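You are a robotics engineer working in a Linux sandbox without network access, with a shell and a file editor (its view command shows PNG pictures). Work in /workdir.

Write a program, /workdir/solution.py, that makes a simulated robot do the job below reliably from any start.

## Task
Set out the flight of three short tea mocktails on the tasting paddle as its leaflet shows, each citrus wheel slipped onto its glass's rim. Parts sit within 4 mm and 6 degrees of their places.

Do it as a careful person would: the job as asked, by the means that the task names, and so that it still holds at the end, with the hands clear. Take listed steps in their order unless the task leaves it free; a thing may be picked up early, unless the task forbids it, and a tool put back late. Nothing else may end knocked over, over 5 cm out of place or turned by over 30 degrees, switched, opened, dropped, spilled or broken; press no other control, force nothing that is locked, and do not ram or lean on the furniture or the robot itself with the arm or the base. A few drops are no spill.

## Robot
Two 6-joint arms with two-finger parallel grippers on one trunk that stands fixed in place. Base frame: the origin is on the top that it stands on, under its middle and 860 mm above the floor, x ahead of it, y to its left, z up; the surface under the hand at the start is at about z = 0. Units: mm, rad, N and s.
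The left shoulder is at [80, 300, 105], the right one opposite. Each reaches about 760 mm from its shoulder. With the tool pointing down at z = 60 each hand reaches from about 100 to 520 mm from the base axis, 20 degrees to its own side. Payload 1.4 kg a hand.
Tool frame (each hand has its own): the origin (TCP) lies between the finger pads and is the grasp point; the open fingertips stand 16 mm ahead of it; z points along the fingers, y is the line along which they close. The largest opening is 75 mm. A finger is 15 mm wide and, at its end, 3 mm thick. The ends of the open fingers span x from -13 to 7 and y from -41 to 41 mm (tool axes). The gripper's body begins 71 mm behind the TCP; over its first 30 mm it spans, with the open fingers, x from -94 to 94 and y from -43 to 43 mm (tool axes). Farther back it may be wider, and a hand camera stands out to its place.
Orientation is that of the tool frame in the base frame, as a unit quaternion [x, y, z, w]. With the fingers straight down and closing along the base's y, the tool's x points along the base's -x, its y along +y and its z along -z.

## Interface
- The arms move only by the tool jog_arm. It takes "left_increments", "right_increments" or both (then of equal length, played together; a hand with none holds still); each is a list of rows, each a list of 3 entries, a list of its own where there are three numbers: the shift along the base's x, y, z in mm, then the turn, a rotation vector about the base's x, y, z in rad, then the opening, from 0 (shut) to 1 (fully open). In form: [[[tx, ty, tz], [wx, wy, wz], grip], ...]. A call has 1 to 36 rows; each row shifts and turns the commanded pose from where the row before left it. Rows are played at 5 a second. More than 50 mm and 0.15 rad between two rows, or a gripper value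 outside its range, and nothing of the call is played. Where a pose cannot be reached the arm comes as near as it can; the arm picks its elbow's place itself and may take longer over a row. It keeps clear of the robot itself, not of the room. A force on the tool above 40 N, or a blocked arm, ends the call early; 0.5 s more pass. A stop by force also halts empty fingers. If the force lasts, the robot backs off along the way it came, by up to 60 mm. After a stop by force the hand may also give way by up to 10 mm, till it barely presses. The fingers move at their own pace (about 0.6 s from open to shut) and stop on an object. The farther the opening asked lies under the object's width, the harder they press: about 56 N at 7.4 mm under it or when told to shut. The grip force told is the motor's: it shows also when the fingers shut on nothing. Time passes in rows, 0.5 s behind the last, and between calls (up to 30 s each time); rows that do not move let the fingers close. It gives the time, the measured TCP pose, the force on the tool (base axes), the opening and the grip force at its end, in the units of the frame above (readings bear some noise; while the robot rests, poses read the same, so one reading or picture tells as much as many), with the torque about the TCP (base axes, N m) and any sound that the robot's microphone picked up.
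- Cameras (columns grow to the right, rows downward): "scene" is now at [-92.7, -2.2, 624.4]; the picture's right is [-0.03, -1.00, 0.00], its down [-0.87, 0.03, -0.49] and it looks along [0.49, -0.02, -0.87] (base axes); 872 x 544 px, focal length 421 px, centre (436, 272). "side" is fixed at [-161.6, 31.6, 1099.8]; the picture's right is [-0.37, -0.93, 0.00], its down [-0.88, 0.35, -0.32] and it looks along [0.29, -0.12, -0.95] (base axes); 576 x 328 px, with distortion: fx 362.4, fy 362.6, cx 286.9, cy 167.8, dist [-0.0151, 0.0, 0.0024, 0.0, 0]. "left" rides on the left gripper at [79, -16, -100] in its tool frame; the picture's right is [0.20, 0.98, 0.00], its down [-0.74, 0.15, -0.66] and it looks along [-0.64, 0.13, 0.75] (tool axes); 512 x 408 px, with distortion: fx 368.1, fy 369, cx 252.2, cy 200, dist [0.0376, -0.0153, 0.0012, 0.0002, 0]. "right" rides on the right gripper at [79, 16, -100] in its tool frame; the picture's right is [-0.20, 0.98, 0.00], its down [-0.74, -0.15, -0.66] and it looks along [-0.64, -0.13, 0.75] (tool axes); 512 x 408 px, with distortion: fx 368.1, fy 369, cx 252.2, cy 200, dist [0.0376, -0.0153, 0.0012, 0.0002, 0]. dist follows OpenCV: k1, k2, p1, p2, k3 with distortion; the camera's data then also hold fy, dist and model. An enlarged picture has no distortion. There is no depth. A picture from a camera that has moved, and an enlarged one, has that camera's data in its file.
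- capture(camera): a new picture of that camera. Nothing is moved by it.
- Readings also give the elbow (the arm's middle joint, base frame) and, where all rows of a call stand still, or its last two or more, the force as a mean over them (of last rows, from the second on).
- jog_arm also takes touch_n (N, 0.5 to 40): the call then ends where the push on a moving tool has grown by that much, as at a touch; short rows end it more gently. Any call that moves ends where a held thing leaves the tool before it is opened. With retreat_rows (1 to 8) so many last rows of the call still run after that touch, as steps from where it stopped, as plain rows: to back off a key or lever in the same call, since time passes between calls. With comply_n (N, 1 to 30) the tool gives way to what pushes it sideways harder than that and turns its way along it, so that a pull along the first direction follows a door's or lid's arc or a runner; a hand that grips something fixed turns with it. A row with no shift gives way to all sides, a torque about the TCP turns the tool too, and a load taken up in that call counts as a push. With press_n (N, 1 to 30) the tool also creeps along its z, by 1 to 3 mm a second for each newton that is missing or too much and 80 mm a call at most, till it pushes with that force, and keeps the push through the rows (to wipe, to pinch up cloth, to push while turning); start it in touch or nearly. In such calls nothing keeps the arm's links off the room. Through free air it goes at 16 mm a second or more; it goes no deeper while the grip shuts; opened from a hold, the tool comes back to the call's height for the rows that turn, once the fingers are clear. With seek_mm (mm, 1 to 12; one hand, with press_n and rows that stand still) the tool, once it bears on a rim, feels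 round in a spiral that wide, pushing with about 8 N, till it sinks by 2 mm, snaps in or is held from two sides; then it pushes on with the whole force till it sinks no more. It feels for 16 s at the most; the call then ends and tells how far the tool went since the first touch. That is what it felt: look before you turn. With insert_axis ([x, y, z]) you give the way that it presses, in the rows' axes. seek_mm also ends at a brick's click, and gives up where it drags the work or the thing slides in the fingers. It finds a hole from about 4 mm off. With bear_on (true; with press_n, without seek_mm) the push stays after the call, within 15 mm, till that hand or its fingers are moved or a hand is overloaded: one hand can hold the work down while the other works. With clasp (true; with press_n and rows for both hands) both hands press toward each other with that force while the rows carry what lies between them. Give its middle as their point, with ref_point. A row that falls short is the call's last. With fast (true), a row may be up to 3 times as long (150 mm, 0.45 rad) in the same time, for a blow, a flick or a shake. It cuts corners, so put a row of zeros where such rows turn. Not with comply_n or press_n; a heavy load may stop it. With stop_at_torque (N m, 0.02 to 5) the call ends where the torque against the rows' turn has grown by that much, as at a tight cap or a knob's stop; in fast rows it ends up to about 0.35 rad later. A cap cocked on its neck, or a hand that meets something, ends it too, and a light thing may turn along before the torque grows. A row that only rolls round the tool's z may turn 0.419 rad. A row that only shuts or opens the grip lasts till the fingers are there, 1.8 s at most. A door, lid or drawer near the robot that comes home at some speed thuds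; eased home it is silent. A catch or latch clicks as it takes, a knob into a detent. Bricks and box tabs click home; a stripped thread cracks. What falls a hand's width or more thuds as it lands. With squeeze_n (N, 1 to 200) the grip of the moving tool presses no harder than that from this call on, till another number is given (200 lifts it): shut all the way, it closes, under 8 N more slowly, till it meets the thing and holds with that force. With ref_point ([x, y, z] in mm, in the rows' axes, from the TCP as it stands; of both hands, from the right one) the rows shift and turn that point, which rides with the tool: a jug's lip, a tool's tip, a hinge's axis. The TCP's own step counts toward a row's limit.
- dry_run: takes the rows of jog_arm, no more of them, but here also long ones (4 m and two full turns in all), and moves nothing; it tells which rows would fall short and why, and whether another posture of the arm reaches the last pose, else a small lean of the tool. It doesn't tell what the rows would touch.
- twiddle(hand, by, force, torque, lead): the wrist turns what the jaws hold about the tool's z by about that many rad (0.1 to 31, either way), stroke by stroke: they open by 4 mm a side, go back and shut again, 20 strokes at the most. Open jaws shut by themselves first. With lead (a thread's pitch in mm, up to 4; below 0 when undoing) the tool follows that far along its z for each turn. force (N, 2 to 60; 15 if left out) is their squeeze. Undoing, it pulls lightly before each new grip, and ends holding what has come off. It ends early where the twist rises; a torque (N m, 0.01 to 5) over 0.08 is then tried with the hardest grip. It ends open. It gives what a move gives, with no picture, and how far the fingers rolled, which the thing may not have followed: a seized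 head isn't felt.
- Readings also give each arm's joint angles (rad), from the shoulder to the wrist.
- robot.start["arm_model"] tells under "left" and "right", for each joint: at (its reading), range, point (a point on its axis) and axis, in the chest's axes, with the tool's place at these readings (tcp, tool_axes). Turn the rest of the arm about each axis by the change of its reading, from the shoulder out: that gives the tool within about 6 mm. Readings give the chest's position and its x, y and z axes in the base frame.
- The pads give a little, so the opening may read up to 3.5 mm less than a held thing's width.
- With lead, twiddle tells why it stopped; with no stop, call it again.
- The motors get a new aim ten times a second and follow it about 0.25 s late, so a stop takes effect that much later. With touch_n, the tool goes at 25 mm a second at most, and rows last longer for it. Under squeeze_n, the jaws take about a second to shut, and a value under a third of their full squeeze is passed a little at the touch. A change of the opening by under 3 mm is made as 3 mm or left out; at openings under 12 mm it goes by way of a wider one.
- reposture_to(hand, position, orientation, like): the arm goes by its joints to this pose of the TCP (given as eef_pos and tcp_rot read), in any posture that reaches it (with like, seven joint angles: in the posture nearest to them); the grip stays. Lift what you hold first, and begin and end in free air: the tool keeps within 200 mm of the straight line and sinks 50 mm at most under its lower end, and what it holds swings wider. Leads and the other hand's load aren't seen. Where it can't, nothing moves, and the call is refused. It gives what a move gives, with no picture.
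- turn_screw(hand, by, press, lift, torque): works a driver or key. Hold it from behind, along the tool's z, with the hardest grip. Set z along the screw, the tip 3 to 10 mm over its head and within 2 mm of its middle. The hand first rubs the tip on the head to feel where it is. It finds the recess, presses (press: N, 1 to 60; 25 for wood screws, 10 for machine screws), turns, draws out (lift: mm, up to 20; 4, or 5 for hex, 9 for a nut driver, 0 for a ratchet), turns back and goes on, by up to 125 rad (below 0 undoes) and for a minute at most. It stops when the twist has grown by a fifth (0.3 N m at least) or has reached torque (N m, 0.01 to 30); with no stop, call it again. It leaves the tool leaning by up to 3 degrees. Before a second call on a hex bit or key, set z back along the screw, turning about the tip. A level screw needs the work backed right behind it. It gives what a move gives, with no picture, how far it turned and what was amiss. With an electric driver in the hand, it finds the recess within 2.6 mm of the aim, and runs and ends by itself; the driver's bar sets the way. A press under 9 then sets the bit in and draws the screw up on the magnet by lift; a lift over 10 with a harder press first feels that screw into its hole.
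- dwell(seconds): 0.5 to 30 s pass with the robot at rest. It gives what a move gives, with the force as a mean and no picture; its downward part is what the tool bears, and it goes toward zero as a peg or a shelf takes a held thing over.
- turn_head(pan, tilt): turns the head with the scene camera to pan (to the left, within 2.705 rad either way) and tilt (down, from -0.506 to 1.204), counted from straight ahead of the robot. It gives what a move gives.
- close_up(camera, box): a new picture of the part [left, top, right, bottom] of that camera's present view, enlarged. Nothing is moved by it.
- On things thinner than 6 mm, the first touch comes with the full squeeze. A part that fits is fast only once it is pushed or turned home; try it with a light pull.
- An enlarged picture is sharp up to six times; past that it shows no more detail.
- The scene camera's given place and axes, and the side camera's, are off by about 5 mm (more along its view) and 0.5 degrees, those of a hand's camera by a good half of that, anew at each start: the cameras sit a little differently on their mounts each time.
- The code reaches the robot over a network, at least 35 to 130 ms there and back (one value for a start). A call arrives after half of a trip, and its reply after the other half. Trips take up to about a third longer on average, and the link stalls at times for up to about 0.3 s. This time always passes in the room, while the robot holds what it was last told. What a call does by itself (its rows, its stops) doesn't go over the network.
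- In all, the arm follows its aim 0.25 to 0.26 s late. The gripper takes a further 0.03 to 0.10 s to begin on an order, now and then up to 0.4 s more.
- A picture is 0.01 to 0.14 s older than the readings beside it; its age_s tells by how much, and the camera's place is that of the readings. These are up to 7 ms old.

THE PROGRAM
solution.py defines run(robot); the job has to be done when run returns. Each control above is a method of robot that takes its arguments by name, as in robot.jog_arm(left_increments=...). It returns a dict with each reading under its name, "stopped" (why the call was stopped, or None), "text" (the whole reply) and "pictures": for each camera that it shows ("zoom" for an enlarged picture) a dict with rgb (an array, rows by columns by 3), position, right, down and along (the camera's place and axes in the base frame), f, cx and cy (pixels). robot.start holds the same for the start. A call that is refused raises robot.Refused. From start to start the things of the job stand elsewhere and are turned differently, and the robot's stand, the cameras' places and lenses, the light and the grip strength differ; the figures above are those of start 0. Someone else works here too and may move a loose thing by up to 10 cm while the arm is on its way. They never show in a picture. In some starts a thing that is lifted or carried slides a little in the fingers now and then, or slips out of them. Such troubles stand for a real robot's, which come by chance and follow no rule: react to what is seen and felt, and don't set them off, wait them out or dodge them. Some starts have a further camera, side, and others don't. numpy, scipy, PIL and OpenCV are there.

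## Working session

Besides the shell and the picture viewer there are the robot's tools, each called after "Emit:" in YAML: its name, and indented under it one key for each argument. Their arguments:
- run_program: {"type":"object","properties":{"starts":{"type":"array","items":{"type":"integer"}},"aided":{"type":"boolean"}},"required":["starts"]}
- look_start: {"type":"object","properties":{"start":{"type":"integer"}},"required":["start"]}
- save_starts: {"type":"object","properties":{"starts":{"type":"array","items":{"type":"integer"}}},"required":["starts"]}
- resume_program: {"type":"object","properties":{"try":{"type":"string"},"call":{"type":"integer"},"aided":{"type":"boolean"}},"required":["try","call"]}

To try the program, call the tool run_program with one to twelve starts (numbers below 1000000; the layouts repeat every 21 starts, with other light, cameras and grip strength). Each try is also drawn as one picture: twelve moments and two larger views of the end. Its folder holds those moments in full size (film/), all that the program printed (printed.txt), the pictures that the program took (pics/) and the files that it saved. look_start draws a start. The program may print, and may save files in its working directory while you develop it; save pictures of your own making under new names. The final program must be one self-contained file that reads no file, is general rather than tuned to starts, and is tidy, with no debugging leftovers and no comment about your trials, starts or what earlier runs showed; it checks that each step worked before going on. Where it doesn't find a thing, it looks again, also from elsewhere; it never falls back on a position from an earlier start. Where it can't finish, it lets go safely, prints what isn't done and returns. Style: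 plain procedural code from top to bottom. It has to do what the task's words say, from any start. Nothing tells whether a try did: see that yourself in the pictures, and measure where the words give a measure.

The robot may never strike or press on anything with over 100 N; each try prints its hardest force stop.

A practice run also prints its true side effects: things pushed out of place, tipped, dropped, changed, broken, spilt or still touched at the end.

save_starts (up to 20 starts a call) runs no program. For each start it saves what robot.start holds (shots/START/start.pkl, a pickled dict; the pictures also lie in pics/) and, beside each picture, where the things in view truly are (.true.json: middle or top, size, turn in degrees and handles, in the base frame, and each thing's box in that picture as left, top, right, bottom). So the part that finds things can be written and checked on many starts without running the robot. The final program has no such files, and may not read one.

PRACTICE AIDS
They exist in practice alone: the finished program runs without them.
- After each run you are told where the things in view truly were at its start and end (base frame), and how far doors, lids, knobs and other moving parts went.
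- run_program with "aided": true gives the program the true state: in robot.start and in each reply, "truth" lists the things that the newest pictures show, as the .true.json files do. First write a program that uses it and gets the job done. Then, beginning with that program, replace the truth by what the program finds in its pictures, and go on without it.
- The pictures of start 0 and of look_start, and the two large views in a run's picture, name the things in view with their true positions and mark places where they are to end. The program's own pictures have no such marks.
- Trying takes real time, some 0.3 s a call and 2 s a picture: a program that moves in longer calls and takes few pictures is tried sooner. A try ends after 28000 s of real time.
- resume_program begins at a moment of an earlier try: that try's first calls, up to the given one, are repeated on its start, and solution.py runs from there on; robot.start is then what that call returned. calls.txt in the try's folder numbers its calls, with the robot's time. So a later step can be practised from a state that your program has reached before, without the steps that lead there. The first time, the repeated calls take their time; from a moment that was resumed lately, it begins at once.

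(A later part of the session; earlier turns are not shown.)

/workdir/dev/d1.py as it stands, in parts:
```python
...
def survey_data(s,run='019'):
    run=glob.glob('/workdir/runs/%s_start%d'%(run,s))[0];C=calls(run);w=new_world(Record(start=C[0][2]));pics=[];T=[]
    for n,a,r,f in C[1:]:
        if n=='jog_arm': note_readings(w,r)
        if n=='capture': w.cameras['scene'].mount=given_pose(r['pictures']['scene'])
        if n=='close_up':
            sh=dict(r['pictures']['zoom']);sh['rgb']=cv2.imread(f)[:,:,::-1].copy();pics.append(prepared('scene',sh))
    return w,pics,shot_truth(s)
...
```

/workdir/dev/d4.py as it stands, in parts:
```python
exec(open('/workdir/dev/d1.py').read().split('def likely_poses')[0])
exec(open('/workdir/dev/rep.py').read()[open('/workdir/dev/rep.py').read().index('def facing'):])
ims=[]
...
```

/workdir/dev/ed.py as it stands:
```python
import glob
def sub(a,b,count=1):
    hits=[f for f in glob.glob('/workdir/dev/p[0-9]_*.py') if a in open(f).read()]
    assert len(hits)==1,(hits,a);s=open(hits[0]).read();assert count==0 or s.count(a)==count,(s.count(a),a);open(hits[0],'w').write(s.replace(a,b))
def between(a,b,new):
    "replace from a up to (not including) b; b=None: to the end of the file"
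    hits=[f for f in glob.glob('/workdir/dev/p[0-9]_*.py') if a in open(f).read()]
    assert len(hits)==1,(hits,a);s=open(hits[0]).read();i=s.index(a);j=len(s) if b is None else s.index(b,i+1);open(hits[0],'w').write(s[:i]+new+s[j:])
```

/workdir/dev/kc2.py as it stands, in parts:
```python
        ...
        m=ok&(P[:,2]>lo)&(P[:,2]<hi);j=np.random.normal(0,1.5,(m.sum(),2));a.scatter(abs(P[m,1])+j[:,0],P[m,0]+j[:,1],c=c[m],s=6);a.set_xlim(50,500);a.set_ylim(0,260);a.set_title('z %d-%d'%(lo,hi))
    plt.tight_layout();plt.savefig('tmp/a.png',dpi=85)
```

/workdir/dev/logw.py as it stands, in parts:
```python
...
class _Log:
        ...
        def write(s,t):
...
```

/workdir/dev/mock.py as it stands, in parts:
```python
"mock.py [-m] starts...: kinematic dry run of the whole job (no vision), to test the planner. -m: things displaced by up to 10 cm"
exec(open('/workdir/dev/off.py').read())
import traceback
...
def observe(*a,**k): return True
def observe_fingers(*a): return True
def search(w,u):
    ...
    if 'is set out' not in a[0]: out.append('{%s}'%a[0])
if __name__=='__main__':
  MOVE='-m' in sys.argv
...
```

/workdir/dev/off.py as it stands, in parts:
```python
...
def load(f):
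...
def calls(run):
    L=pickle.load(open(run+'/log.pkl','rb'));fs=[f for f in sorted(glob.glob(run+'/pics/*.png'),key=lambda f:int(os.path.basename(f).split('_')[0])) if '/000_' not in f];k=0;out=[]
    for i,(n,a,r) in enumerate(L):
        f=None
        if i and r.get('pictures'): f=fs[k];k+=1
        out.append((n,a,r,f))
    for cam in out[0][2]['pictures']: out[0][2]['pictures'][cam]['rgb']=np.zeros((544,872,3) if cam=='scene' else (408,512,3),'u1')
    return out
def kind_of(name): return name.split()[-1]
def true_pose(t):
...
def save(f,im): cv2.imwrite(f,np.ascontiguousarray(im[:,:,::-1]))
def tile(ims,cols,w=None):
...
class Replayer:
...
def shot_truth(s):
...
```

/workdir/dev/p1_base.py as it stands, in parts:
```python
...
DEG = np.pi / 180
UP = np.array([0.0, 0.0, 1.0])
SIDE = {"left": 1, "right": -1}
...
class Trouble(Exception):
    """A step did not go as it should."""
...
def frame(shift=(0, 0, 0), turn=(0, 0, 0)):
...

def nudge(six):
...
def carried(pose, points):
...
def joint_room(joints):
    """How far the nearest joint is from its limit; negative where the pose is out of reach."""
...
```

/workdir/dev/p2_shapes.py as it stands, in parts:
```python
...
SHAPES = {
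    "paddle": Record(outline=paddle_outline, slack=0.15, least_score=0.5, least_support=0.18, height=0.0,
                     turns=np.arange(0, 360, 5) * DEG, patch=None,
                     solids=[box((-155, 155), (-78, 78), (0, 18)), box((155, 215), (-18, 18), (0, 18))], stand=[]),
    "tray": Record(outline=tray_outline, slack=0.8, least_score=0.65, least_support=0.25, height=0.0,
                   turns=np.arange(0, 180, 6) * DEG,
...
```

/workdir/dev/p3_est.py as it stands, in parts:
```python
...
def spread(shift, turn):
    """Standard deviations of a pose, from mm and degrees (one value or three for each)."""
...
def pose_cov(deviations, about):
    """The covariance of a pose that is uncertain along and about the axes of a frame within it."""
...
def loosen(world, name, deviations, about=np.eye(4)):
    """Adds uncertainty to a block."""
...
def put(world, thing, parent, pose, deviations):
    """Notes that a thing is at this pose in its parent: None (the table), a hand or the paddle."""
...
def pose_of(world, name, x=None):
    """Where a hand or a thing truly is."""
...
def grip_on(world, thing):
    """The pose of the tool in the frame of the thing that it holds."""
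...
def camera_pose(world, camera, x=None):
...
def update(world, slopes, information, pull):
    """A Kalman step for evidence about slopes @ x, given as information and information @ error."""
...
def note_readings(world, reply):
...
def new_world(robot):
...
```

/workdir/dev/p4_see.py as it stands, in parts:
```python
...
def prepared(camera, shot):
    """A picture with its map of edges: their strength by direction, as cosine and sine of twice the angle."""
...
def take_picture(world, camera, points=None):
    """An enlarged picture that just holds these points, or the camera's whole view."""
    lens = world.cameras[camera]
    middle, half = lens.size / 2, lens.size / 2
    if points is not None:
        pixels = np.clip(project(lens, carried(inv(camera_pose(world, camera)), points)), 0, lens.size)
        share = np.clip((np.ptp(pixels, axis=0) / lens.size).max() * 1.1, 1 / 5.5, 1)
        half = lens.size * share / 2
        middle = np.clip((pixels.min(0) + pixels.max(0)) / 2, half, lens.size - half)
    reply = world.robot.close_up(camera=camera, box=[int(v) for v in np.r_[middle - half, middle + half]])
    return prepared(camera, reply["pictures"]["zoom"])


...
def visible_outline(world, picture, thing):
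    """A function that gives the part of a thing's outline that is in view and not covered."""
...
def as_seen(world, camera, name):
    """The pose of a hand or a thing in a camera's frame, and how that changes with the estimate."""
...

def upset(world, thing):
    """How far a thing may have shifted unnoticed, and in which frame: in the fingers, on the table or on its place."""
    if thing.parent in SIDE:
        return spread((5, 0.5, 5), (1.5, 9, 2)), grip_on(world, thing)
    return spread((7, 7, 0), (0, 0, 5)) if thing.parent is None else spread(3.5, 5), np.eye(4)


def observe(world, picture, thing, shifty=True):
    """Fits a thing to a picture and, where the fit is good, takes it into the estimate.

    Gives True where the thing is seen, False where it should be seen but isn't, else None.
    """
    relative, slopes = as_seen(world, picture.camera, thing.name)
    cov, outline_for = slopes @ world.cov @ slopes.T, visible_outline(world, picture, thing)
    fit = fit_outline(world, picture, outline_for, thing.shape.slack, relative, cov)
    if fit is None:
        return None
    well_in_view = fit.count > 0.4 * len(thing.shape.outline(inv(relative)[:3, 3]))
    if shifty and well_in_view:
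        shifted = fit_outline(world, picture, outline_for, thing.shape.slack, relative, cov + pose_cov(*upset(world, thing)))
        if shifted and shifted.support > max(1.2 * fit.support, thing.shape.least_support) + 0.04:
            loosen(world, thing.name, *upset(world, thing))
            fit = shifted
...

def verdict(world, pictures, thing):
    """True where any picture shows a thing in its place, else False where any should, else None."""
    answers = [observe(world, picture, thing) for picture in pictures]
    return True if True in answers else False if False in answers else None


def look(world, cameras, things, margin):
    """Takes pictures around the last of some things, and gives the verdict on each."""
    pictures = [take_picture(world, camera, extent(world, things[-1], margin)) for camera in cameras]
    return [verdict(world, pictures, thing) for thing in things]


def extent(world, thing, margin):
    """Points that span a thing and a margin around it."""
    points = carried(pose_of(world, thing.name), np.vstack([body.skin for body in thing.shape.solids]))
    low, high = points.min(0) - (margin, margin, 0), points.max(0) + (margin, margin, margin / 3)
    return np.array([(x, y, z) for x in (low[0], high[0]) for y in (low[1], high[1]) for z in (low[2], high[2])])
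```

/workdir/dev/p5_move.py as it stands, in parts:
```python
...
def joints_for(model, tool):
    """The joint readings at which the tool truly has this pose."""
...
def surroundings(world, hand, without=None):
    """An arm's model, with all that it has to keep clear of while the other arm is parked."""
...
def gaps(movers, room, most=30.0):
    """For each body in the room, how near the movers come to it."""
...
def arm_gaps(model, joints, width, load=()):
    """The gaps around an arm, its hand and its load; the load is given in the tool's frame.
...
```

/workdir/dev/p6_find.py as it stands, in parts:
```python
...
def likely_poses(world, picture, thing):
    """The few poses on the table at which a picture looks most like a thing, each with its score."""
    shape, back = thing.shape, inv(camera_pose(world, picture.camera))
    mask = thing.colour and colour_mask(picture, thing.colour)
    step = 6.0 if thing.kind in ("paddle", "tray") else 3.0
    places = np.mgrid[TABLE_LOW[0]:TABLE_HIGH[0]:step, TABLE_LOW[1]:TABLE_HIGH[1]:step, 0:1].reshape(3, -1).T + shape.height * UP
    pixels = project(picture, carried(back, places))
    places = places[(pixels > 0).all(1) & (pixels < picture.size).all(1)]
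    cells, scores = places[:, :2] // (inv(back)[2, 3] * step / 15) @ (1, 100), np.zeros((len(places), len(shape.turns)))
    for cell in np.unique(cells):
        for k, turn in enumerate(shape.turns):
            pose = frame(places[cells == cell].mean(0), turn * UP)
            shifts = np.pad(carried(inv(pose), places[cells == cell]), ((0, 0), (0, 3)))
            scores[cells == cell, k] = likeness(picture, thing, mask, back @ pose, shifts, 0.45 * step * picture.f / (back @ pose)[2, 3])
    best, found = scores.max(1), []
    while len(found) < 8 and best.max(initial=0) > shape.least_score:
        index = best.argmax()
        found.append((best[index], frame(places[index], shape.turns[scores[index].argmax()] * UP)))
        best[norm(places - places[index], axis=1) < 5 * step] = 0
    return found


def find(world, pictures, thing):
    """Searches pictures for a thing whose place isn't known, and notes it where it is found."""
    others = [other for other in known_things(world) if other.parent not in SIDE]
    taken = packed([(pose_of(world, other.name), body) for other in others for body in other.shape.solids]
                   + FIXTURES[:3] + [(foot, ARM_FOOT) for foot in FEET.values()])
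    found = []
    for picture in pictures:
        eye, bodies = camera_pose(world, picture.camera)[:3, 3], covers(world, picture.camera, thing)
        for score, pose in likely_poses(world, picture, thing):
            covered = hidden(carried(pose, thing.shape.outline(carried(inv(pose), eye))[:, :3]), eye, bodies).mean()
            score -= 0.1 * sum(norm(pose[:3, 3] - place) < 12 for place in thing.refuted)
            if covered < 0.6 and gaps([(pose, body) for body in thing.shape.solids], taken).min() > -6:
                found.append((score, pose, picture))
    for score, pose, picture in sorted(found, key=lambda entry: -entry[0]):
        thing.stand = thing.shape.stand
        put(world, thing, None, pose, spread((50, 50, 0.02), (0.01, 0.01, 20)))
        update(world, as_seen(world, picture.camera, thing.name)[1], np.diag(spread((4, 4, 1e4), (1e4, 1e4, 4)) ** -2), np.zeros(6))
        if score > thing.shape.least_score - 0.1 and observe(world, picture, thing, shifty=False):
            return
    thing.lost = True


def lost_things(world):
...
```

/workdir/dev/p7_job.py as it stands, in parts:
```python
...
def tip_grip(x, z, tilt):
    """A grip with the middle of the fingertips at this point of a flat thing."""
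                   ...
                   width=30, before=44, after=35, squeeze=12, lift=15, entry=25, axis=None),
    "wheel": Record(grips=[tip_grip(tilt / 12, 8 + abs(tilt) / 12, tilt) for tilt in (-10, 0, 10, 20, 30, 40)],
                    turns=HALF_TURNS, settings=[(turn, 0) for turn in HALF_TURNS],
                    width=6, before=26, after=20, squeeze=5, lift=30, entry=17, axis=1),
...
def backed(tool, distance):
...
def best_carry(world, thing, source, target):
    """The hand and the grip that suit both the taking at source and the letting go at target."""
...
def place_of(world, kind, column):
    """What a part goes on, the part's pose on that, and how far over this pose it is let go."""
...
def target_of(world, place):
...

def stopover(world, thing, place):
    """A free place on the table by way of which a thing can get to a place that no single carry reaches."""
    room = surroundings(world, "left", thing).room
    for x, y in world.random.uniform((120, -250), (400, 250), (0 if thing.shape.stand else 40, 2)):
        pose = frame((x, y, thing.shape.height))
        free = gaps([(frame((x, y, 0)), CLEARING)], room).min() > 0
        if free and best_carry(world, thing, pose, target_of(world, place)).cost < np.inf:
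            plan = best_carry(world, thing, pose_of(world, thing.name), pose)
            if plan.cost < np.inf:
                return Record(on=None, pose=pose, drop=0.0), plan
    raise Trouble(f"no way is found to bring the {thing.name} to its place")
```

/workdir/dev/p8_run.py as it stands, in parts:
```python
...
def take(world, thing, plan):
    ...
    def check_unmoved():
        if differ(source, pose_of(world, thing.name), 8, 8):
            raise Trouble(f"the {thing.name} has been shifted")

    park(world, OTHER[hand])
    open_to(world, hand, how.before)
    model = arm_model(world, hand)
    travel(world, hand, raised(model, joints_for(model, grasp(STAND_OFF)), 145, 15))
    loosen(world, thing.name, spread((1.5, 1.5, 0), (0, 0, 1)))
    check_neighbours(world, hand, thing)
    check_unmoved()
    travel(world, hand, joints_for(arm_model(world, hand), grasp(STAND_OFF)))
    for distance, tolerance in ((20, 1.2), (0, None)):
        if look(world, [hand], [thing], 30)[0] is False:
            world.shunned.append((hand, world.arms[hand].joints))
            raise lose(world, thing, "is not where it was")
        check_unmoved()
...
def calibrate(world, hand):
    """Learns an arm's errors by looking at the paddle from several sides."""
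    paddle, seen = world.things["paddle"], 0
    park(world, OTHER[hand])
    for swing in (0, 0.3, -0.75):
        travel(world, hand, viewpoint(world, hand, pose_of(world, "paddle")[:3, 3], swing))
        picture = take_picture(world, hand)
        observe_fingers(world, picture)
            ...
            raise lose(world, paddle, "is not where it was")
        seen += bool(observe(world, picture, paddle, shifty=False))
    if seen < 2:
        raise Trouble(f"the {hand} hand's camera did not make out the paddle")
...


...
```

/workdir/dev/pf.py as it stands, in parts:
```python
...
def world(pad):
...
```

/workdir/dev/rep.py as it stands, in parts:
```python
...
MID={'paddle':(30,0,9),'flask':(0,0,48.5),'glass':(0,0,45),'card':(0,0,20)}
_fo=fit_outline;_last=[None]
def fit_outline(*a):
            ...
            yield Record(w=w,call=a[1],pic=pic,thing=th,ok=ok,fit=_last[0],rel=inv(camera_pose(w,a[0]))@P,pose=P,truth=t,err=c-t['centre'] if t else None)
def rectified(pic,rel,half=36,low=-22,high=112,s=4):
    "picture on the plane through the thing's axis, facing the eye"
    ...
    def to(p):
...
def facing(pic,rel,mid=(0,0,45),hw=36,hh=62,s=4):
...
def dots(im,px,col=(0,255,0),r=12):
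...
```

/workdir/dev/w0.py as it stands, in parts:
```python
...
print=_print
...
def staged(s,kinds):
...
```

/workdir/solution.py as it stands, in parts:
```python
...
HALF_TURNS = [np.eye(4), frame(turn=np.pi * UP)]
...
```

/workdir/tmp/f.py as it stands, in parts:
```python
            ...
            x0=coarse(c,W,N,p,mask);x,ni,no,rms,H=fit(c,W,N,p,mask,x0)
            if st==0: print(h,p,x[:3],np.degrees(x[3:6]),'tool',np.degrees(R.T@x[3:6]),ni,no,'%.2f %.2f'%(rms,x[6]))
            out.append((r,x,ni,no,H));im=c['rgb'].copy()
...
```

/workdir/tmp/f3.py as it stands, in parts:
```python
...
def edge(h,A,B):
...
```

```bash
cd /workdir; export OMP_NUM_THREADS=1 OPENBLAS_NUM_THREADS=1; cat > tmp/t.py <<'EOF'
exec(open('/workdir/dev/w0.py').read())
w=staged(14,('flask','glass','ball'))
t=w.things['lime wheel'];tg=target_of(w,place_of(w,'wheel',2));m=surroundings(w,'right',t)
for tilt in (20,23,26,30):
  g=tip_grip(tilt / 12, 8 + abs(tilt) / 12, tilt)
  for turn in HALF_TURNS:
    for d in (0,45):
      q=joints_for(m,backed(pose_of(w,t.name)@turn@g,d));G=arm_gaps(m,q,26);print(tilt,d,q,round(joint_room(q),2),G.min().round(1),G.argmin()-len(G))
  for d in (0,33):
      q=joints_for(m,tg@frame(d*UP)@g);print('   set',q,round(joint_room(q),3))
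EOF
python3 tmp/t.py | sed 's/np.float64//g'
```

```text
20 0 [-0.28 -0.36  2.4   0.96  0.32  1.14] 0.57 1.0 -66
20 45 [-0.2  -0.4   2.25  1.17  0.33  1.22] 0.36 30.0 -78
20 0 [-0.46 -0.18  2.27  1.24 -0.29 -2.18] -0.12 5.0 -6
20 45 [-0.52 -0.17  2.1   1.43 -0.28 -2.24] -0.18 30.0 -78
   set [ 0.87  0.55  1.07  1.42 -0.06 -0.54] 0.116
   set [ 0.88  0.64  0.79  1.61 -0.06 -0.53] -0.072
23 0 [-0.24 -0.38  2.41  0.96  0.37  1.18] 0.58 -1.3 -75
23 45 [-0.14 -0.41  2.27  1.18  0.39  1.29] 0.36 30.0 -78
23 0 [-0.5  -0.14  2.25  1.28 -0.32 -2.23] -0.17 4.9 -6
23 45 [-0.56 -0.13  2.07  1.46 -0.31 -2.3 ] -0.24 30.0 -78
   set [ 0.86  0.5   1.15  1.35 -0.09 -0.55] 0.187
   set [ 0.87  0.57  0.9   1.52 -0.09 -0.54] 0.014
26 0 [-0.19 -0.39  2.43  0.96  0.43  1.23] 0.58 -5.7 -75
26 45 [-0.08 -0.42  2.28  1.18  0.44  1.35] 0.35 22.9 -75
26 0 [-0.53 -0.1   2.23  1.31 -0.36 -2.28] -0.22 4.9 -6
26 45 [-0.6  -0.09  2.05  1.49 -0.33 -2.35] -0.29 30.0 -78
   set [ 0.85  0.45  1.22  1.28 -0.12 -0.55] 0.255
   set [ 0.86  0.51  0.99  1.44 -0.12 -0.54] 0.093
30 0 [-0.12 -0.4   2.44  0.96  0.51  1.29] 0.58 -8.7 -75
30 45 [ 0.01 -0.42  2.3   1.2   0.52  1.44] 0.34 11.8 -75
30 0 [-0.58 -0.05  2.2   1.35 -0.39 -2.34] -0.28 4.8 -6
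30 45 [-0.65 -0.02  2.01  1.53 -0.37 -2.41] -0.35 30.0 -78
   set [ 0.83  0.38  1.32  1.19 -0.16 -0.56] 0.344
   set [ 0.84  0.44  1.11  1.34 -0.16 -0.55] 0.193
```

```bash
cd /workdir; export OMP_NUM_THREADS=1 OPENBLAS_NUM_THREADS=1; cat > tmp/edit3.py <<'EOF'
from ed import *
between('def stopover(world',None,'''def stopover(world, thing, place):
    """A free place, on the table or on a stand, by way of which a thing can get where no single carry reaches."""
    if thing.shape.stand:
        poses = [world.things[name].home.pose for (kind, _), name in world.done.items() if kind == thing.kind]
    else:
        room, spots = surroundings(world, "left", thing).room, world.random.uniform((120, -250), (400, 250), (40, 2))
        poses = [frame((x, y, thing.shape.height)) for x, y in spots if gaps([(frame((x, y, 0)), CLEARING)], room).min() > 0]
    for pose in poses:
        if best_carry(world, thing, pose, target_of(world, place)).cost < np.inf:
            plan = best_carry(world, thing, pose_of(world, thing.name), pose)
            if plan.cost < np.inf:
                return Record(on=None, pose=pose, drop=0.0), plan
    raise Trouble(f"no way is found to bring the {thing.name} to its place")


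''')
sub('''for tilt in (-10, 0, 10, 20, 30, 40)],
                    turns=HALF_TURNS, settings=[(turn, 0) for turn in HALF_TURNS],''','''for tilt in (-20, -10, 0, 10, 17, 24, 31, 40)],
                    turns=HALF_TURNS,
                    settings=[(frame(-5 * UP, (0, lean * DEG, 0)) @ frame(5 * UP) @ turn, 0.6 * abs(lean))
                              for turn in HALF_TURNS for lean in (0, -5, 5)],''')
EOF
PYTHONPATH=dev python3 tmp/edit3.py; (timeout 570 python3 dev/mock.py 14 9 10 11 12 13 > tmp/m1.txt 2>&1 &  timeout 570 python3 dev/mock.py 15 16 17 18 19 > tmp/m2.txt 2>&1; wait); cat tmp/m1.txt tmp/m2.txt
```

```text
14 f2R10/0 f1R10/0 f0R10/0 g0L41/3 g1L27/1 g2L10/0 b0R5/20 b1R40/22 b2L20/20 w1R17/3 w0R10/6 w2R10/3 RELAY w2R24/4 c0R10/18l3 c1R10/20l3 c2L41/38l2F 66s 708
9 f0R10/0 f1R10/0 f2R10/0 g2R27/1 g1L20/1 g0L10/0 b2R5/20 b1L5/20 b0L5/20 w0R0/5 w1R10/3 w2R0/3 c2R41/10l2 c0L41/8l2 c1R27/13l3 76s 660
10 f0R10/0 f1R10/0 f2R10/0 g2R20/0 g1L20/1 g0L10/0 b2R5/20 b1L10/20 b0L10/20 w0R0/5 w1R10/3 w2R10/3 c0L41/8l2 c2R41/10l2 c1R27/13l3 73s 658
11 f0L34/2 f1L15/2 f2R10/0 g2L10/0 g1L10/0 g0L10/1 b2L5/20 b1L5/20 b0L10/20 w0R24/7 w1L24/3 w2R0/2 c0L41/10l2 c2R41/9l2 c1R27/13l3 63s 665
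12 f0R20/0 f1R10/0 f2R10/0 g2R20/0 g1L10/0 g0L10/0 b2R5/20 b1L10/20 b0L20/20 w0R10/6 w1R0/3 w2R0/3 c2R41/10l2 c0L41/8l2 c1R27/13l3 62s 656
13 f0R20/0 f1R10/0 f2R15/1 g2L20/1 g1L10/0 g0L10/0 b2R5/20 b1L5/20 b0L20/21 w0R0/6 w1R0/3 w2R0/3 c0L41/9l2 c2R41/9l2 c1R27/13l3 56s 662
15 f0L20/1 f1R20/0 f2R10/0 g2L10/0 g1L20/1 g0L10/1 b2L5/20 b1L5/20 b0L5/20 w0R24/7 w1L24/3 w2R0/2 c0L41/10l2 c2R41/9l2 c1R27/13l3 67s 667
16 f0R10/0 f1R10/0 f2R10/0 g2R34/2 g1L20/1 g0L0/2 b2R5/20 b1L5/20 b0L10/20 w0R0/6 w1R10/3 w2R10/3 c0L41/8l2 c2R41/10l2 c1R27/13l3 78s 659
17 f0R20/0 f1R10/0 f2R10/0 g2R10/0 g1L10/0 g0L10/0 b2L5/20 b1L10/20 b0L20/20 w0R10/6 w1R0/3 w2R10/3 c0L41/9l2 c2R41/9l2 c1R27/13l3 66s 655
18 f0R41/3 f1R20/1 f2L10/1 g2L10/0 g1L10/0 g0L10/0 b2L5/20 b1L5/20 b0L20/21 w0R24/7 w1L24/3 w2R0/2 c2L20/14l3 c0L41/9l2 c1L20/14l3 61s 656
19 f0R41/3 f1R27/1 f2R10/0 g2L10/0 g1L10/0 g0L10/0 b2L5/20 b1L5/20 b0L5/20 w0R24/7 w1L24/3 w2R0/2 c2L20/15l3 c0L41/10l2 c1R27/12l3 64s 660
```

```bash
cd /workdir; export OMP_NUM_THREADS=1 OPENBLAS_NUM_THREADS=1; cat > dev/d3.py <<'EOF'
"d3.py starts: offline detector test on the survey pictures of run 019"
exec(open('/workdir/dev/off.py').read())
CAND=[]
exec(open('/workdir/dev/p6_find.py').read().replace("found.append((score, pose, picture))","found.append((score, pose, picture));CAND.append(found[-1])").replace("> shape.least_score:","> shape.least_score-.15:"))
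def survey_data(s,run='019'):
    run=glob.glob('/workdir/runs/%s_start%d'%(run,s))[0];C=calls(run);cap=[r for n,a,r,f in C if n=='capture'][0];cap['pictures']['scene']['rgb']=np.zeros((544,872,3),'u1')
    w=new_world(Replayer(C[0][2],cap));pics=[]
    for n,a,r,f in C[1:]:
        if n=='jog_arm': note_readings(w,r)
        if n=='close_up':
            sh=dict(r['pictures']['zoom']);sh['rgb']=cv2.imread(f)[:,:,::-1].copy();pics.append(prepared('scene',sh))
    return w,pics,shot_truth(s)
if __name__=='__main__':
 for s in map(int,sys.argv[1:]):
    w,pics,T=survey_data(s);t0=time.time();out=[]
    for th in lost_things(w):
        kind=th.kind;CAND.clear();find(w,pics[:3],th)
        tt=[t for t in T if kind_of(t['name'])==kind and (kind not in('flask','wheel','card') or t['name'].startswith(th.colour))]
        if kind=='tray':
            out.append('tray %s'%(np.array(sorted([c[0] for c in CAND])[::-1][:3])));continue
        D=lambda P:min(norm(P[:2,3]-true_pose(t)[:2,3]) for t in tt)
        fs=max([c[0] for c in CAND if D(c[1])>25]+[0])
        if th.lost: out.append('%s LOST/%.2f'%(kind[0],fs));continue
        P=pose_of(w,th.name);ts=max(c[0] for c in CAND if norm(c[1][:2,3]-th.pose[:2,3])<1)
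        out.append('%s%.0f:%.0f/%.0f'%(kind[0],D(P),100*ts,100*fs))
    print(s,' '.join(out),'%.0fs'%(time.time()-t0),flush=True)
EOF
(timeout 570 python3 dev/d3.py 0 1 2 3 4 5 > tmp/m1.txt 2>&1 &  timeout 570 python3 dev/d3.py 6 7 8 9 10 11 > tmp/m2.txt 2>&1; wait); cat tmp/m1.txt tmp/m2.txt
```

```text
0 p2:76/67 tray [0.81 0.8 ] f5:76/0 f6:71/0 f3:78/0 g3:72/0 g2:71/0 g4:68/0 c1:65/0 c1:66/36 c1:65/0 w3:59/32 w2:65/30 w3:73/31 b3:104/0 b3:94/0 b4:90/0 69s
1 p4:83/64 tray [0.91 0.57 0.53] f2:58/0 f3:50/0 f4:72/0 g4:89/44 g6:85/44 g6:80/44 c6:70/0 c4:68/0 c3:65/0 w4:39/26 w4:44/33 w5:51/46 b3:106/0 b4:86/0 b4:86/0 69s
2 p7:78/61 tray [0.88 0.86 0.51] f11:73/0 f17:66/41 f14:70/34 g10:79/44 g10:77/44 g9:68/44 c14:64/36 c15:67/35 c14:62/0 w16:58/37 w15:61/26 w16:71/48 b10:103/0 b10:98/0 b11:80/0 58s
3 p5:80/55 tray [0.82 0.79] f3:64/0 f1:71/0 f1:77/0 g4:72/0 g4:71/0 g3:63/0 c3:61/0 c2:67/0 c4:59/0 w1:66/24 w0:78/31 w1:75/37 b4:103/0 b3:98/0 b3:81/0 63s
4 p3:83/70 tray [0.94 0.54 0.5 ] f5:81/0 f6:77/29 f8:86/0 g8:75/48 g6:60/48 g8:59/48 c9:69/0 c9:67/35 c9:63/0 w7:80/44 w8:82/23 w8:73/53 b5:106/0 b4:101/0 b6:95/0 60s
5 p7:74/53 tray [0.86 0.7 ] f7:75/0 f7:79/0 f7:79/0 g6:84/0 g6:73/0 g6:70/0 c4:61/0 c4:68/0 c5:63/0 w5:70/34 w5:60/0 w5:66/37 b7:109/0 b6:103/0 b6:96/0 70s
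6 p9:89/80 tray [0.97 0.95 0.51] f5:78/0 f8:80/0 f8:83/0 g2:91/0 g5:85/0 g5:80/0 c9:74/0 c9:72/0 c7:66/35 w7:60/39 w7:64/25 w8:62/48 b1:109/0 b5:96/0 b LOST/0.00 67s
7 p5:91/74 tray [0.86 0.77] f7:82/0 f9:81/29 f7:64/0 g4:74/43 g3:70/43 g3:70/43 c6:63/0 c5:70/33 c5:65/0 w9:75/38 w8:73/27 w9:81/47 b5:109/0 b1:108/0 b3:104/0 71s
8 p1:81/65 tray [0.88 0.86] f2:80/0 f5:79/0 f6:85/0 g4:79/0 g5:78/0 g6:72/0 c2:61/33 c2:66/35 c1:67/0 w5:59/43 w5:60/32 w5:67/40 b3:106/0 b4:104/0 b5:96/0 60s
9 p4:74/55 tray [0.96 0.94 0.5 ] f10:75/0 f13:70/38 f11:88/0 g3:78/42 g4:72/42 g4:72/42 c6:60/35 c5:67/0 c4:62/0 w9:59/36 w10:62/26 w11:59/37 b4:105/0 b5:106/0 b3:73/0 68s
10 p1:90/67 tray [0.89 0.88] f6:71/0 f8:70/0 f2:78/0 g3:77/0 g2:71/0 g5:69/0 c4:66/33 c4:66/0 c3:68/0 w4:62/34 w4:60/24 w4:70/36 b3:104/0 b3:94/0 b3:90/0 75s
11 p3:77/61 tray [0.83] f3:51/31 f6:88/0 f4:78/0 g5:70/0 g3:65/0 g4:60/0 c3:73/0 c4:67/0 c3:65/0 w4:60/34 w4:56/24 w4:58/45 b3:82/0 b4:79/0 b2:74/0 72s
```

```bash
cd /workdir; export OMP_NUM_THREADS=1 OPENBLAS_NUM_THREADS=1; cat > tmp/e.py <<'EOF'
s=open('/workdir/dev/rep.py').read()
i=s.index("_fo=fit_outline");j=s.index("def rectified")
s=s[:i]+'''_fo=fit_outline;_last=[]
def fit_outline(*a):
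    _last.append(_fo(*a));return _last[-1]
def replay(run,upto=1e9,before=None):
    run=glob.glob('/workdir/runs/%s*'%run)[0];C=calls(run);E=pickle.load(open(run+'/events.pkl','rb'));w=new_world(Replayer(C[0][2]));pic=None
    for name,call,a in E:
        if call>upto: return
        if name=='note_readings':
            if call: note_readings(w,C[call][2])
        elif name=='loosen': loosen(w,*a)
        elif name=='update': update(w,*a)
        elif name=='put':
            n,kd,stand,par,pose,dev=a;th=w.things.setdefault(n,Record(name=n,kind=kd,shape=SHAPES[kd],colour=None));th.stand=th.shape.stand*stand;put(w,th,par,pose,dev)
        else:
            if pic is None or pic.call!=a[1]:
                sh=dict(C[a[1]][2]['pictures']['zoom']);sh['rgb']=cv2.imread(C[a[1]][3])[:,:,::-1].copy();pic=prepared(a[0],sh);pic.call=a[1]
            if name=='observe_fingers': observe_fingers(w,pic);continue
            w.cameras['scene'].mount=a[3];th=w.things[a[2]]
            if len(a)>4:
                for t in w.things.values(): t.lost=t.name in a[5]
            if before: before(w,pic,th)
            _last.clear();ok=observe(w,pic,th,*a[4:5]);P=pose_of(w,th.name);c=carried(P,MID.get(th.kind,(0,0,0)))
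            T=[t for t in C[a[1]][2].get('truth') or [] if kind_of(t['name'])==th.kind];t=min(T,key=lambda t:norm(c-t['centre'])) if T else None
            if t and norm(c-t['centre'])>25: t=None
            yield Record(w=w,call=a[1],pic=pic,thing=th,ok=ok,fits=list(_last),fit=_last[0],rel=inv(camera_pose(w,a[0]))@P,pose=P,truth=t,err=c-t['centre'] if t else None)
'''+s[j:]
open('/workdir/dev/rep.py','w').write(s)
EOF
python3 tmp/e.py; cat > tmp/t.py <<'EOF'
exec(open('/workdir/dev/rep.py').read())
import copy
R=np.random.default_rng(1);F=[];N=[]
def before(w,pic,th):
    if pic.call<8 or (th.kind=='paddle' and R.random()<.7): return
    for k in range(1):
        a=R.uniform(0,7);d=R.uniform(25,60);x,c,p=w.x.copy(),w.cov.copy(),th.pose.copy()
        P=pose_of(w,th.name);th.pose=inv(pose_of(w,th.parent))@frame((d*np.cos(a),d*np.sin(a),0))@P@inv(nudge(w.x[w.blocks[th.name]]))
        _last.clear();ok=observe(w,pic,th);F.append((th.kind,pic.camera[0],ok,[f.support if f else 0 for f in _last],_last[0].count if _last[0] else 0))
        w.x,w.cov,th.pose=x,c,p
t0=time.time()
for e in replay('015_start0',before=before):
    s=[f.support if f else 0 for f in e.fits];N.append((e.thing.kind,e.pic.camera[0],e.ok,s,e.fit.count if e.fit else 0))
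    jump=len(s)>1 and s[1]>max(1.2*s[0],e.thing.shape.least_support)+.04
    if jump or e.ok is not True: print(e.call,e.pic.camera,e.thing.name,e.thing.parent,e.ok,np.array(s),e.fits[-1].change/spread(1,1) if jump else '',e.err)
print(time.time()-t0)
pickle.dump((F,N),open('/workdir/tmp/fn.pkl','wb'))
for kind in SHAPES:
  for cams in ('lr','s'):
    f=[x for x in F if x[0]==kind and x[1] in cams];n=[x for x in N if x[0]==kind and x[1] in cams]
    if f and n: print(kind,cams,'true',np.percentile([x[3][0] for x in n if x[4]],[0,10,50]),'| false n',len(f),[sum(x[2] is v for x in f) for v in (True,False,None)],np.percentile([x[3][0] for x in f],[50,90,100]),np.percentile([x[3][-1] for x in f],[50,90,100]))
EOF
timeout 580 python3 tmp/t.py
```

```text
5 scene glass 1 None None [0]  [0. 0. 0.]
5 scene ball 1 None None [0]  [0. 0. 0.]
5 scene red card None True [0.46 0.61] [-0.75 -2.06 -0.21 -0.    0.   -0.33] [-2.06  0.72 -0.  ]
5 scene glass 2 None None [0]  [0. 0. 0.]
5 scene ball 2 None None [0]  [0. 0. 0.]
5 scene glass 3 None None [0]  [0. 0. 0.]
5 scene ball 3 None None [0]  [0. 0. 0.]
5 scene green card None True [0.49 0.67] [-0.65 -0.23  0.02  0.    0.   -0.41] [-0.21  0.62  0.  ]
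6 scene ball 2 None None [0]  [0. 0. 0.]
6 scene yellow flask None None [0]  [ 0.19  0.02 -0.  ]
6 scene yellow card None True [0.37 0.49] [-0.33  1.6  -0.03 -0.   -0.   -0.79] [-1.22  0.06 -0.  ]
7 scene orange wheel None None [0]  [ 0.74 -0.52 -0.3 ]
7 scene red card None True [0.28 0.39] [-0.13 -0.71 -0.04 -0.    0.    0.66] [-1.78 -0.1  -0.  ]
7 scene lemon wheel None None [0]  [ 0.93 -0.76 -0.3 ]
7 scene yellow flask None None [0]  [ 0.13 -0.01 -0.  ]
7 scene lime wheel None None [0]  [ 0.77  0.08 -0.3 ]
7 scene green flask None None [0]  [-0.55  1.18 -0.  ]
7 scene green card None True [0.3  0.48] [ 0.25  1.16 -0.02 -0.    0.   -0.52] [ 1.02 -0.07 -0.  ]
55 scene red flask left True [0.39 0.53] [ 0.5   0.58 -0.34  0.79  0.05  0.04] [ 1.07 -0.15 -0.02]
68 left red flask left True [0.33 0.49] [-0.8  -0.71  0.94 -0.82 -0.31  0.08] [-0.23  0.24  0.79]
69 scene red flask left True [0.42 0.58] [ 0.52  0.58 -0.48  0.78  0.27 -0.15] [ 0.21 -0.38  0.32]
147 scene yellow flask right None [0.2]  [ 0.07 -0.25  0.51]
197 scene green flask right True [0.36 0.53] [-0.75 -0.21  0.92 -0.24  0.89  0.05] [ 2.34  0.75 -0.12]
484 scene ball 3 glass 2 True [0.34 0.46] [-0.66 -0.12  1.59  0.15  1.51  1.09] [-1.47  0.27  1.22]
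524 left glass 1 paddle True [0.4  0.53] [-0.7  -1.61  0.45 -0.67 -0.19  0.15] [-0.38  0.65  0.44]
524 left ball 1 left True [0.71 0.9 ] [-0.78 -0.09  1.01 -0.07  0.26  0.  ] [-0.51  1.44  1.99]
615 scene glass 3 paddle True [0.42 0.56] [ 0.32 -2.22 -1.15 -1.18 -0.36  0.05] [-1.54 -0.51 -1.18]
627 scene ball 2 glass 3 True [0.41 0.57] [ 0.02  1.05 -1.21 -7.03 -1.63  0.02] [ 1.4  -0.09 -2.65]
659 right orange wheel right True [0.3  0.53] [ 4.29 -0.44 -0.75 -0.84 -5.09 -1.79] [-0.61  4.55 -2.05]
662 right paddle None None [0]  [ 0.33 -0.01 -0.  ]
672 right paddle None None [0]  [ 0.33 -0.01 -0.  ]
679 right paddle None None [0]  [ 0.33 -0.01 -0.  ]
701 scene glass 3 paddle True [0.33 0.5 ] [ 0.13  0.42  0.85 -0.11  1.07 -0.55] [-0.61 -0.32 -0.55]
755 right lemon wheel right True [0.36 0.5 ] [ 2.27 -0.1  -1.67  0.02 -3.8   0.93] [-0.22  2.77 -1.52]
771 right glass 1 paddle True [0.22 0.41] [0.74 0.96 1.03 0.21 1.98 1.32] [-0.36 -0.5  -0.36]
782 right glass 1 paddle True [0.27 0.44] [-1.29  0.09 -0.78  0.22 -0.79  0.6 ] [-0.27  0.37 -0.96]
812 right lime wheel right True [0.07 0.63] [ 5.49 -0.96 -0.65 -2.35 -4.6  -3.16] [ 1.41  4.37 -2.56]
826 right lime wheel right True [0.23 0.52] [10.57 -0.6   4.86 -1.77 -6.94 -0.18] [ 1.98 10.41  6.65]
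827 scene lime wheel right True [0.09 0.36] [-11.41  -0.09  -5.04  -0.25   1.45   0.6 ] [ 1.49 -0.14 -0.02]
845 right lime wheel right True [0.34 0.53] [ 8.33 -0.07  0.67  0.71 -9.6  -2.9 ] [1.43 5.91 2.93]
856 right glass 2 paddle True [0.32 0.44] [-0.61 -0.04 -0.65 -0.29  0.78  1.41] [-0.3   0.69 -0.7 ]
919 left red card left None [0]  [ 0.12 -0.99  0.64]
1038 scene yellow card right True [0.47 0.75] [-0.43  0.76  1.44  0.94  0.03  0.29] [ 1.06 -0.04 -0.92]
1064 right yellow card right None [0]  [0.09 0.03 0.32]
102.45012187957764
paddle lr true [0.26 0.35 0.41] | false n 22 [1, 1, 20] [0.08 0.13 0.14] [0.08 0.14 0.34]
paddle s true [0.35 0.42 0.48] | false n 21 [3, 1, 17] [0.04 0.09 0.23] [0.04 0.22 0.45]
flask lr true [0.33 0.44 0.48] | false n 25 [7, 16, 2] [0.09 0.17 0.3 ] [0.15 0.41 0.44]
flask s true [0.2  0.33 0.42] | false n 13 [0, 8, 5] [0.04 0.17 0.19] [0.09 0.23 0.25]
glass lr true [0.22 0.35 0.44] | false n 49 [10, 36, 3] [0.11 0.16 0.3 ] [0.21 0.34 0.53]
glass s true [0.33 0.41 0.48] | false n 37 [8, 21, 8] [0.05 0.09 0.15] [0.2  0.36 0.43]
ball lr true [0.37 0.62 0.83] | false n 24 [1, 21, 2] [0.07 0.14 0.23] [0.11 0.24 0.92]
ball s true [0.34 0.4  0.76] | false n 12 [0, 7, 5] [0.06 0.16 0.21] [0.12 0.21 0.23]
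wheel lr true [0.07 0.28 0.5 ] | false n 25 [1, 19, 5] [0.07 0.17 0.28] [0.13 0.2  0.39]
wheel s true [0.09 0.33 0.43] | false n 13 [1, 8, 4] [0.09 0.14 0.23] [0.14 0.21 0.32]
card lr true [0.28 0.35 0.53] | false n 24 [9, 11, 4] [0.15 0.35 0.43] [0.17 0.38 0.58]
card s true [0.28 0.37 0.54] | false n 12 [6, 5, 1] [0.08 0.23 0.26] [0.26 0.39 0.49]
```

```bash
cd /workdir; export OMP_NUM_THREADS=1 OPENBLAS_NUM_THREADS=1; cat > tmp/edit4.py <<'EOF'
from ed import *
between('def upset(world','def observe_fingers(','''def upset(world, thing):
    """How far a thing may have shifted unnoticed, and in which frame: in the fingers or on its place."""
    if thing.parent in SIDE:
        return spread((5, 0.5, 5), (1.5, 9, 2)), grip_on(world, thing)
    return spread(3.5, 5), np.eye(4)


def observe(world, picture, thing):
    """Fits a thing to a picture and, where the fit is good, takes it into the estimate.

    Gives True where the thing is seen, False where it should be seen but isn't, else None.
    """
    relative, slopes = as_seen(world, picture.camera, thing.name)
    fit = fit_outline(world, picture, visible_outline(world, picture, thing), thing.shape.slack,
                      relative, slopes @ world.cov @ slopes.T)
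    if fit is None or fit.support < thing.shape.least_support:
        return False if fit and fit.count > 0.4 * len(thing.shape.outline(inv(relative)[:3, 3])) else None
    update(world, slopes, fit.information, fit.pull)
    return True


''')
between('def verdict(world','def look(world','''def verdict(world, pictures, thing):
    """True where any picture shows a thing in its place, else False where any should, else None.

    A thing in the fingers or on its place that is missed is sought once more, farther around.
    """
    answers = [observe(world, picture, thing) for picture in pictures]
    if False in answers and thing.parent is not None:
        x, cov = world.x.copy(), world.cov.copy()
        loosen(world, thing.name, *upset(world, thing))
        if False not in [observe(world, picture, thing) for picture in pictures[::-1]]:
            return True
        world.x, world.cov = x, cov
    return True if True in answers else False if False in answers else None


''')
sub('observe(world, picture, thing, shifty=False)','observe(world, picture, thing)')
sub('observe(world, picture, paddle, shifty=False)','observe(world, picture, paddle)')
sub('loosen(world, thing.name, spread((1.5, 1.5, 0), (0, 0, 1)))','loosen(world, thing.name, spread((3, 3, 0), (0, 0, 2)))')
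EOF
PYTHONPATH=dev python3 tmp/edit4.py; sed -i 's/ok=observe(w,pic,th,\*a\[4:5\])/ok=observe(w,pic,th)/; s/if len(a)>4:/if len(a)>4 and a[4] is not None:/; s/t.name in a\[5\]/t.name in a[4]/' dev/rep.py
cat > tmp/t.py <<'EOF'
exec(open('/workdir/dev/rep.py').read())
ims=[];WIDE={}
def before(w,pic,th):
    if th.kind=='wheel' and th.parent in SIDE:
        rel,sl=as_seen(w,pic.camera,th.name);f=_fo(w,pic,visible_outline(w,pic,th),.2,rel,sl@w.cov@sl.T+pose_cov(*upset(w,th)));WIDE[pic.call]=(rel,f)
for e in replay('015_start0',850,before):
    if e.thing.kind=='wheel' and e.call in WIDE:
        rel,f=WIDE[e.call];print(e.call,e.pic.camera,'%.2f %.2f'%(e.fit.support,f.support),f.change/spread(1,1),e.err)
        if e.call in (659,663,755,812,826,827):
            im,to=facing(e.pic,e.rel,(0,0,0),32,32,7);raw=im.copy();dots(im,to(e.fit.edge[:,:3]),r=25);dots(im,to(carried(inv(e.rel)@rel@nudge(f.change),f.edge[:,:3])),(255,0,255),25);ims+=[im]
save('tmp/a.png',tile(ims,3))
EOF
timeout 580 python3 tmp/t.py
```

```text
659 right 0.35 0.49 [ 4.37 -0.41 -0.71 -0.9  -4.95 -1.79] [-1.27  1.54 -1.56]
662 right 0.37 0.40 [ 1.74 -0.48  0.58 -0.86 -1.83 -1.18] [ 0.02  4.4  -1.35]
663 scene 0.43 0.48 [-3.1  -0.67  1.39 -1.36  7.66 -0.65] [-0.38 -0.22  1.73]
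672 right 0.30 0.48 [ 3.09 -0.39  0.61 -1.21 -3.71 -0.68] [-0.67  0.87  1.74]
673 scene 0.44 0.48 [-0.44  0.14  0.34  0.11  6.6   0.84] [-0.73 -0.39  0.88]
679 right 0.28 0.44 [ 2.24 -0.3   0.32 -0.92 -2.92 -0.62] [-0.55  0.88  1.12]
680 scene 0.40 0.48 [-0.25 -0.32 -1.12 -0.66  7.27 -0.94] [-0.63  0.48  1.27]
700 right 0.28 0.45 [ 2.71 -0.31 -0.69 -0.52 -2.81 -1.25] [-0.94 -0.87  1.02]
701 scene 0.34 0.30 [ 0.8  -0.54  0.02 -1.54  6.22 -1.06] [-0.77  0.12  0.88]
742 right 0.51 0.52 [ 2.19 -0.49 -1.2   0.18 -5.25  0.35] [ 0.4   0.94 -1.36]
744 right 0.53 0.57 [ 1.52 -0.   -0.92  0.29 -2.98  0.94] [ 0.14  2.18 -1.5 ]
745 scene 0.44 0.48 [-2.29  0.01  1.51  0.05  4.66 -0.21] [-0.2   0.14  0.39]
755 right 0.37 0.51 [ 2.49 -0.13 -1.46 -0.04 -3.87  0.95] [-0.39  0.61 -0.02]
756 scene 0.43 0.49 [ 0.23  0.19  0.87  0.43 -2.19 -0.07] [-0.39  0.53  0.22]
771 right 0.45 0.42 [ 1.19 -0.26 -1.93 -0.18 -1.2   0.34] [0.03 1.64 0.15]
772 scene 0.45 0.49 [-0.71 -0.06  0.59 -0.03 -1.38 -0.53] [-1.01  0.01  0.82]
812 right 0.34 0.63 [ 5.2  -0.92 -0.84 -2.23 -4.21 -3.05] [-0.02  0.55 -2.06]
814 right 0.32 0.46 [ 4.81 -0.94 -0.76 -2.38 -4.24  0.03] [-1.15  3.03 -1.53]
815 scene 0.37 0.45 [-2.03 -0.05  3.69 -0.25  6.38  0.84] [-1.39  0.99  2.17]Traceback (most recent call last):
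  File "/workdir/tmp/t.py", line 8, in <module>
    rel,f=WIDE[e.call];print(e.call,e.pic.camera,'%.2f %.2f'%(e.fit.support,f.support),f.change/spread(1,1),e.err)
                                                                            ^^^^^^^^^
AttributeError: 'NoneType' object has no attribute 'support'
```

View /workdir/tmp/a.png

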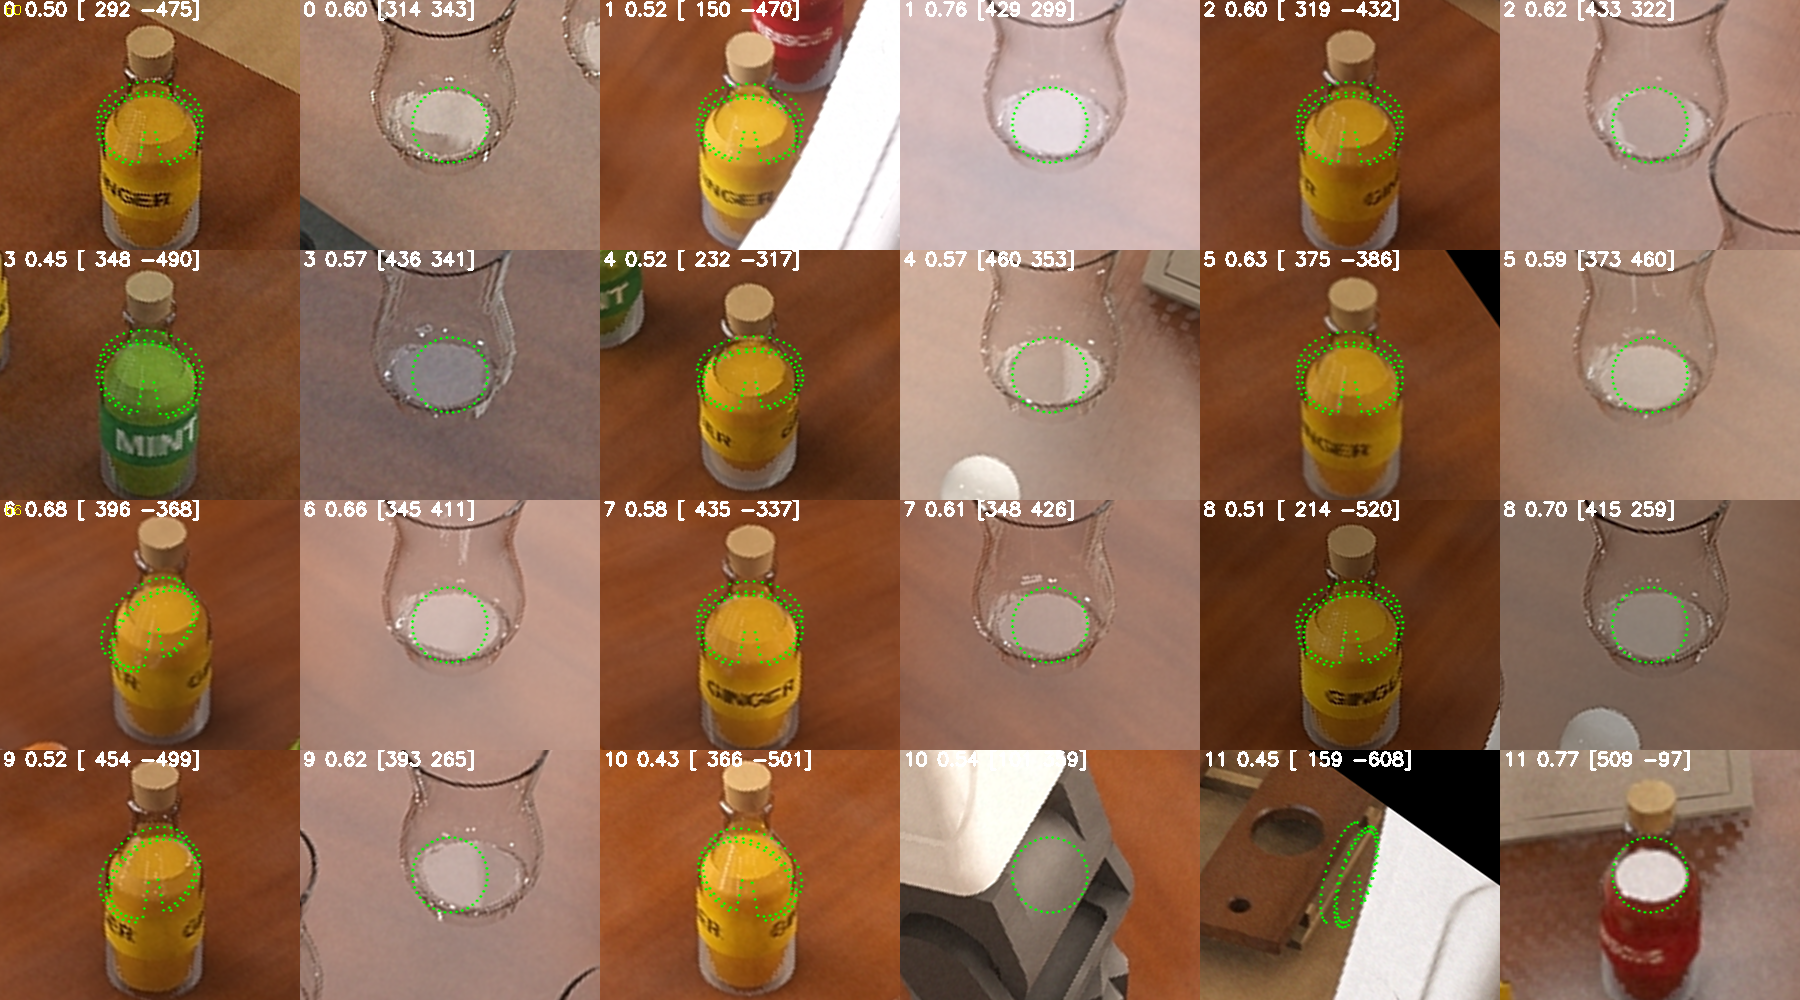

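```bash
cd /workdir; export OMP_NUM_THREADS=1 OPENBLAS_NUM_THREADS=1; sed -i "s/if e.thing.kind=='wheel' and e.call in WIDE:/if e.thing.kind=='wheel' and e.call in WIDE and e.fit and WIDE[e.call][1]:/; s/(659,663,755,812,826,827)/(659,663,672,755,812,814)/; s/'015_start0',850/'015_start0',816/" tmp/t.py; timeout 580 python3 tmp/t.py | tail -2
```

```text
814 right 0.32 0.46 [ 4.81 -0.94 -0.76 -2.38 -4.24  0.03] [-1.15  3.03 -1.53]
815 scene 0.37 0.45 [-2.03 -0.05  3.69 -0.25  6.38  0.84] [-1.39  0.99  2.17]
```

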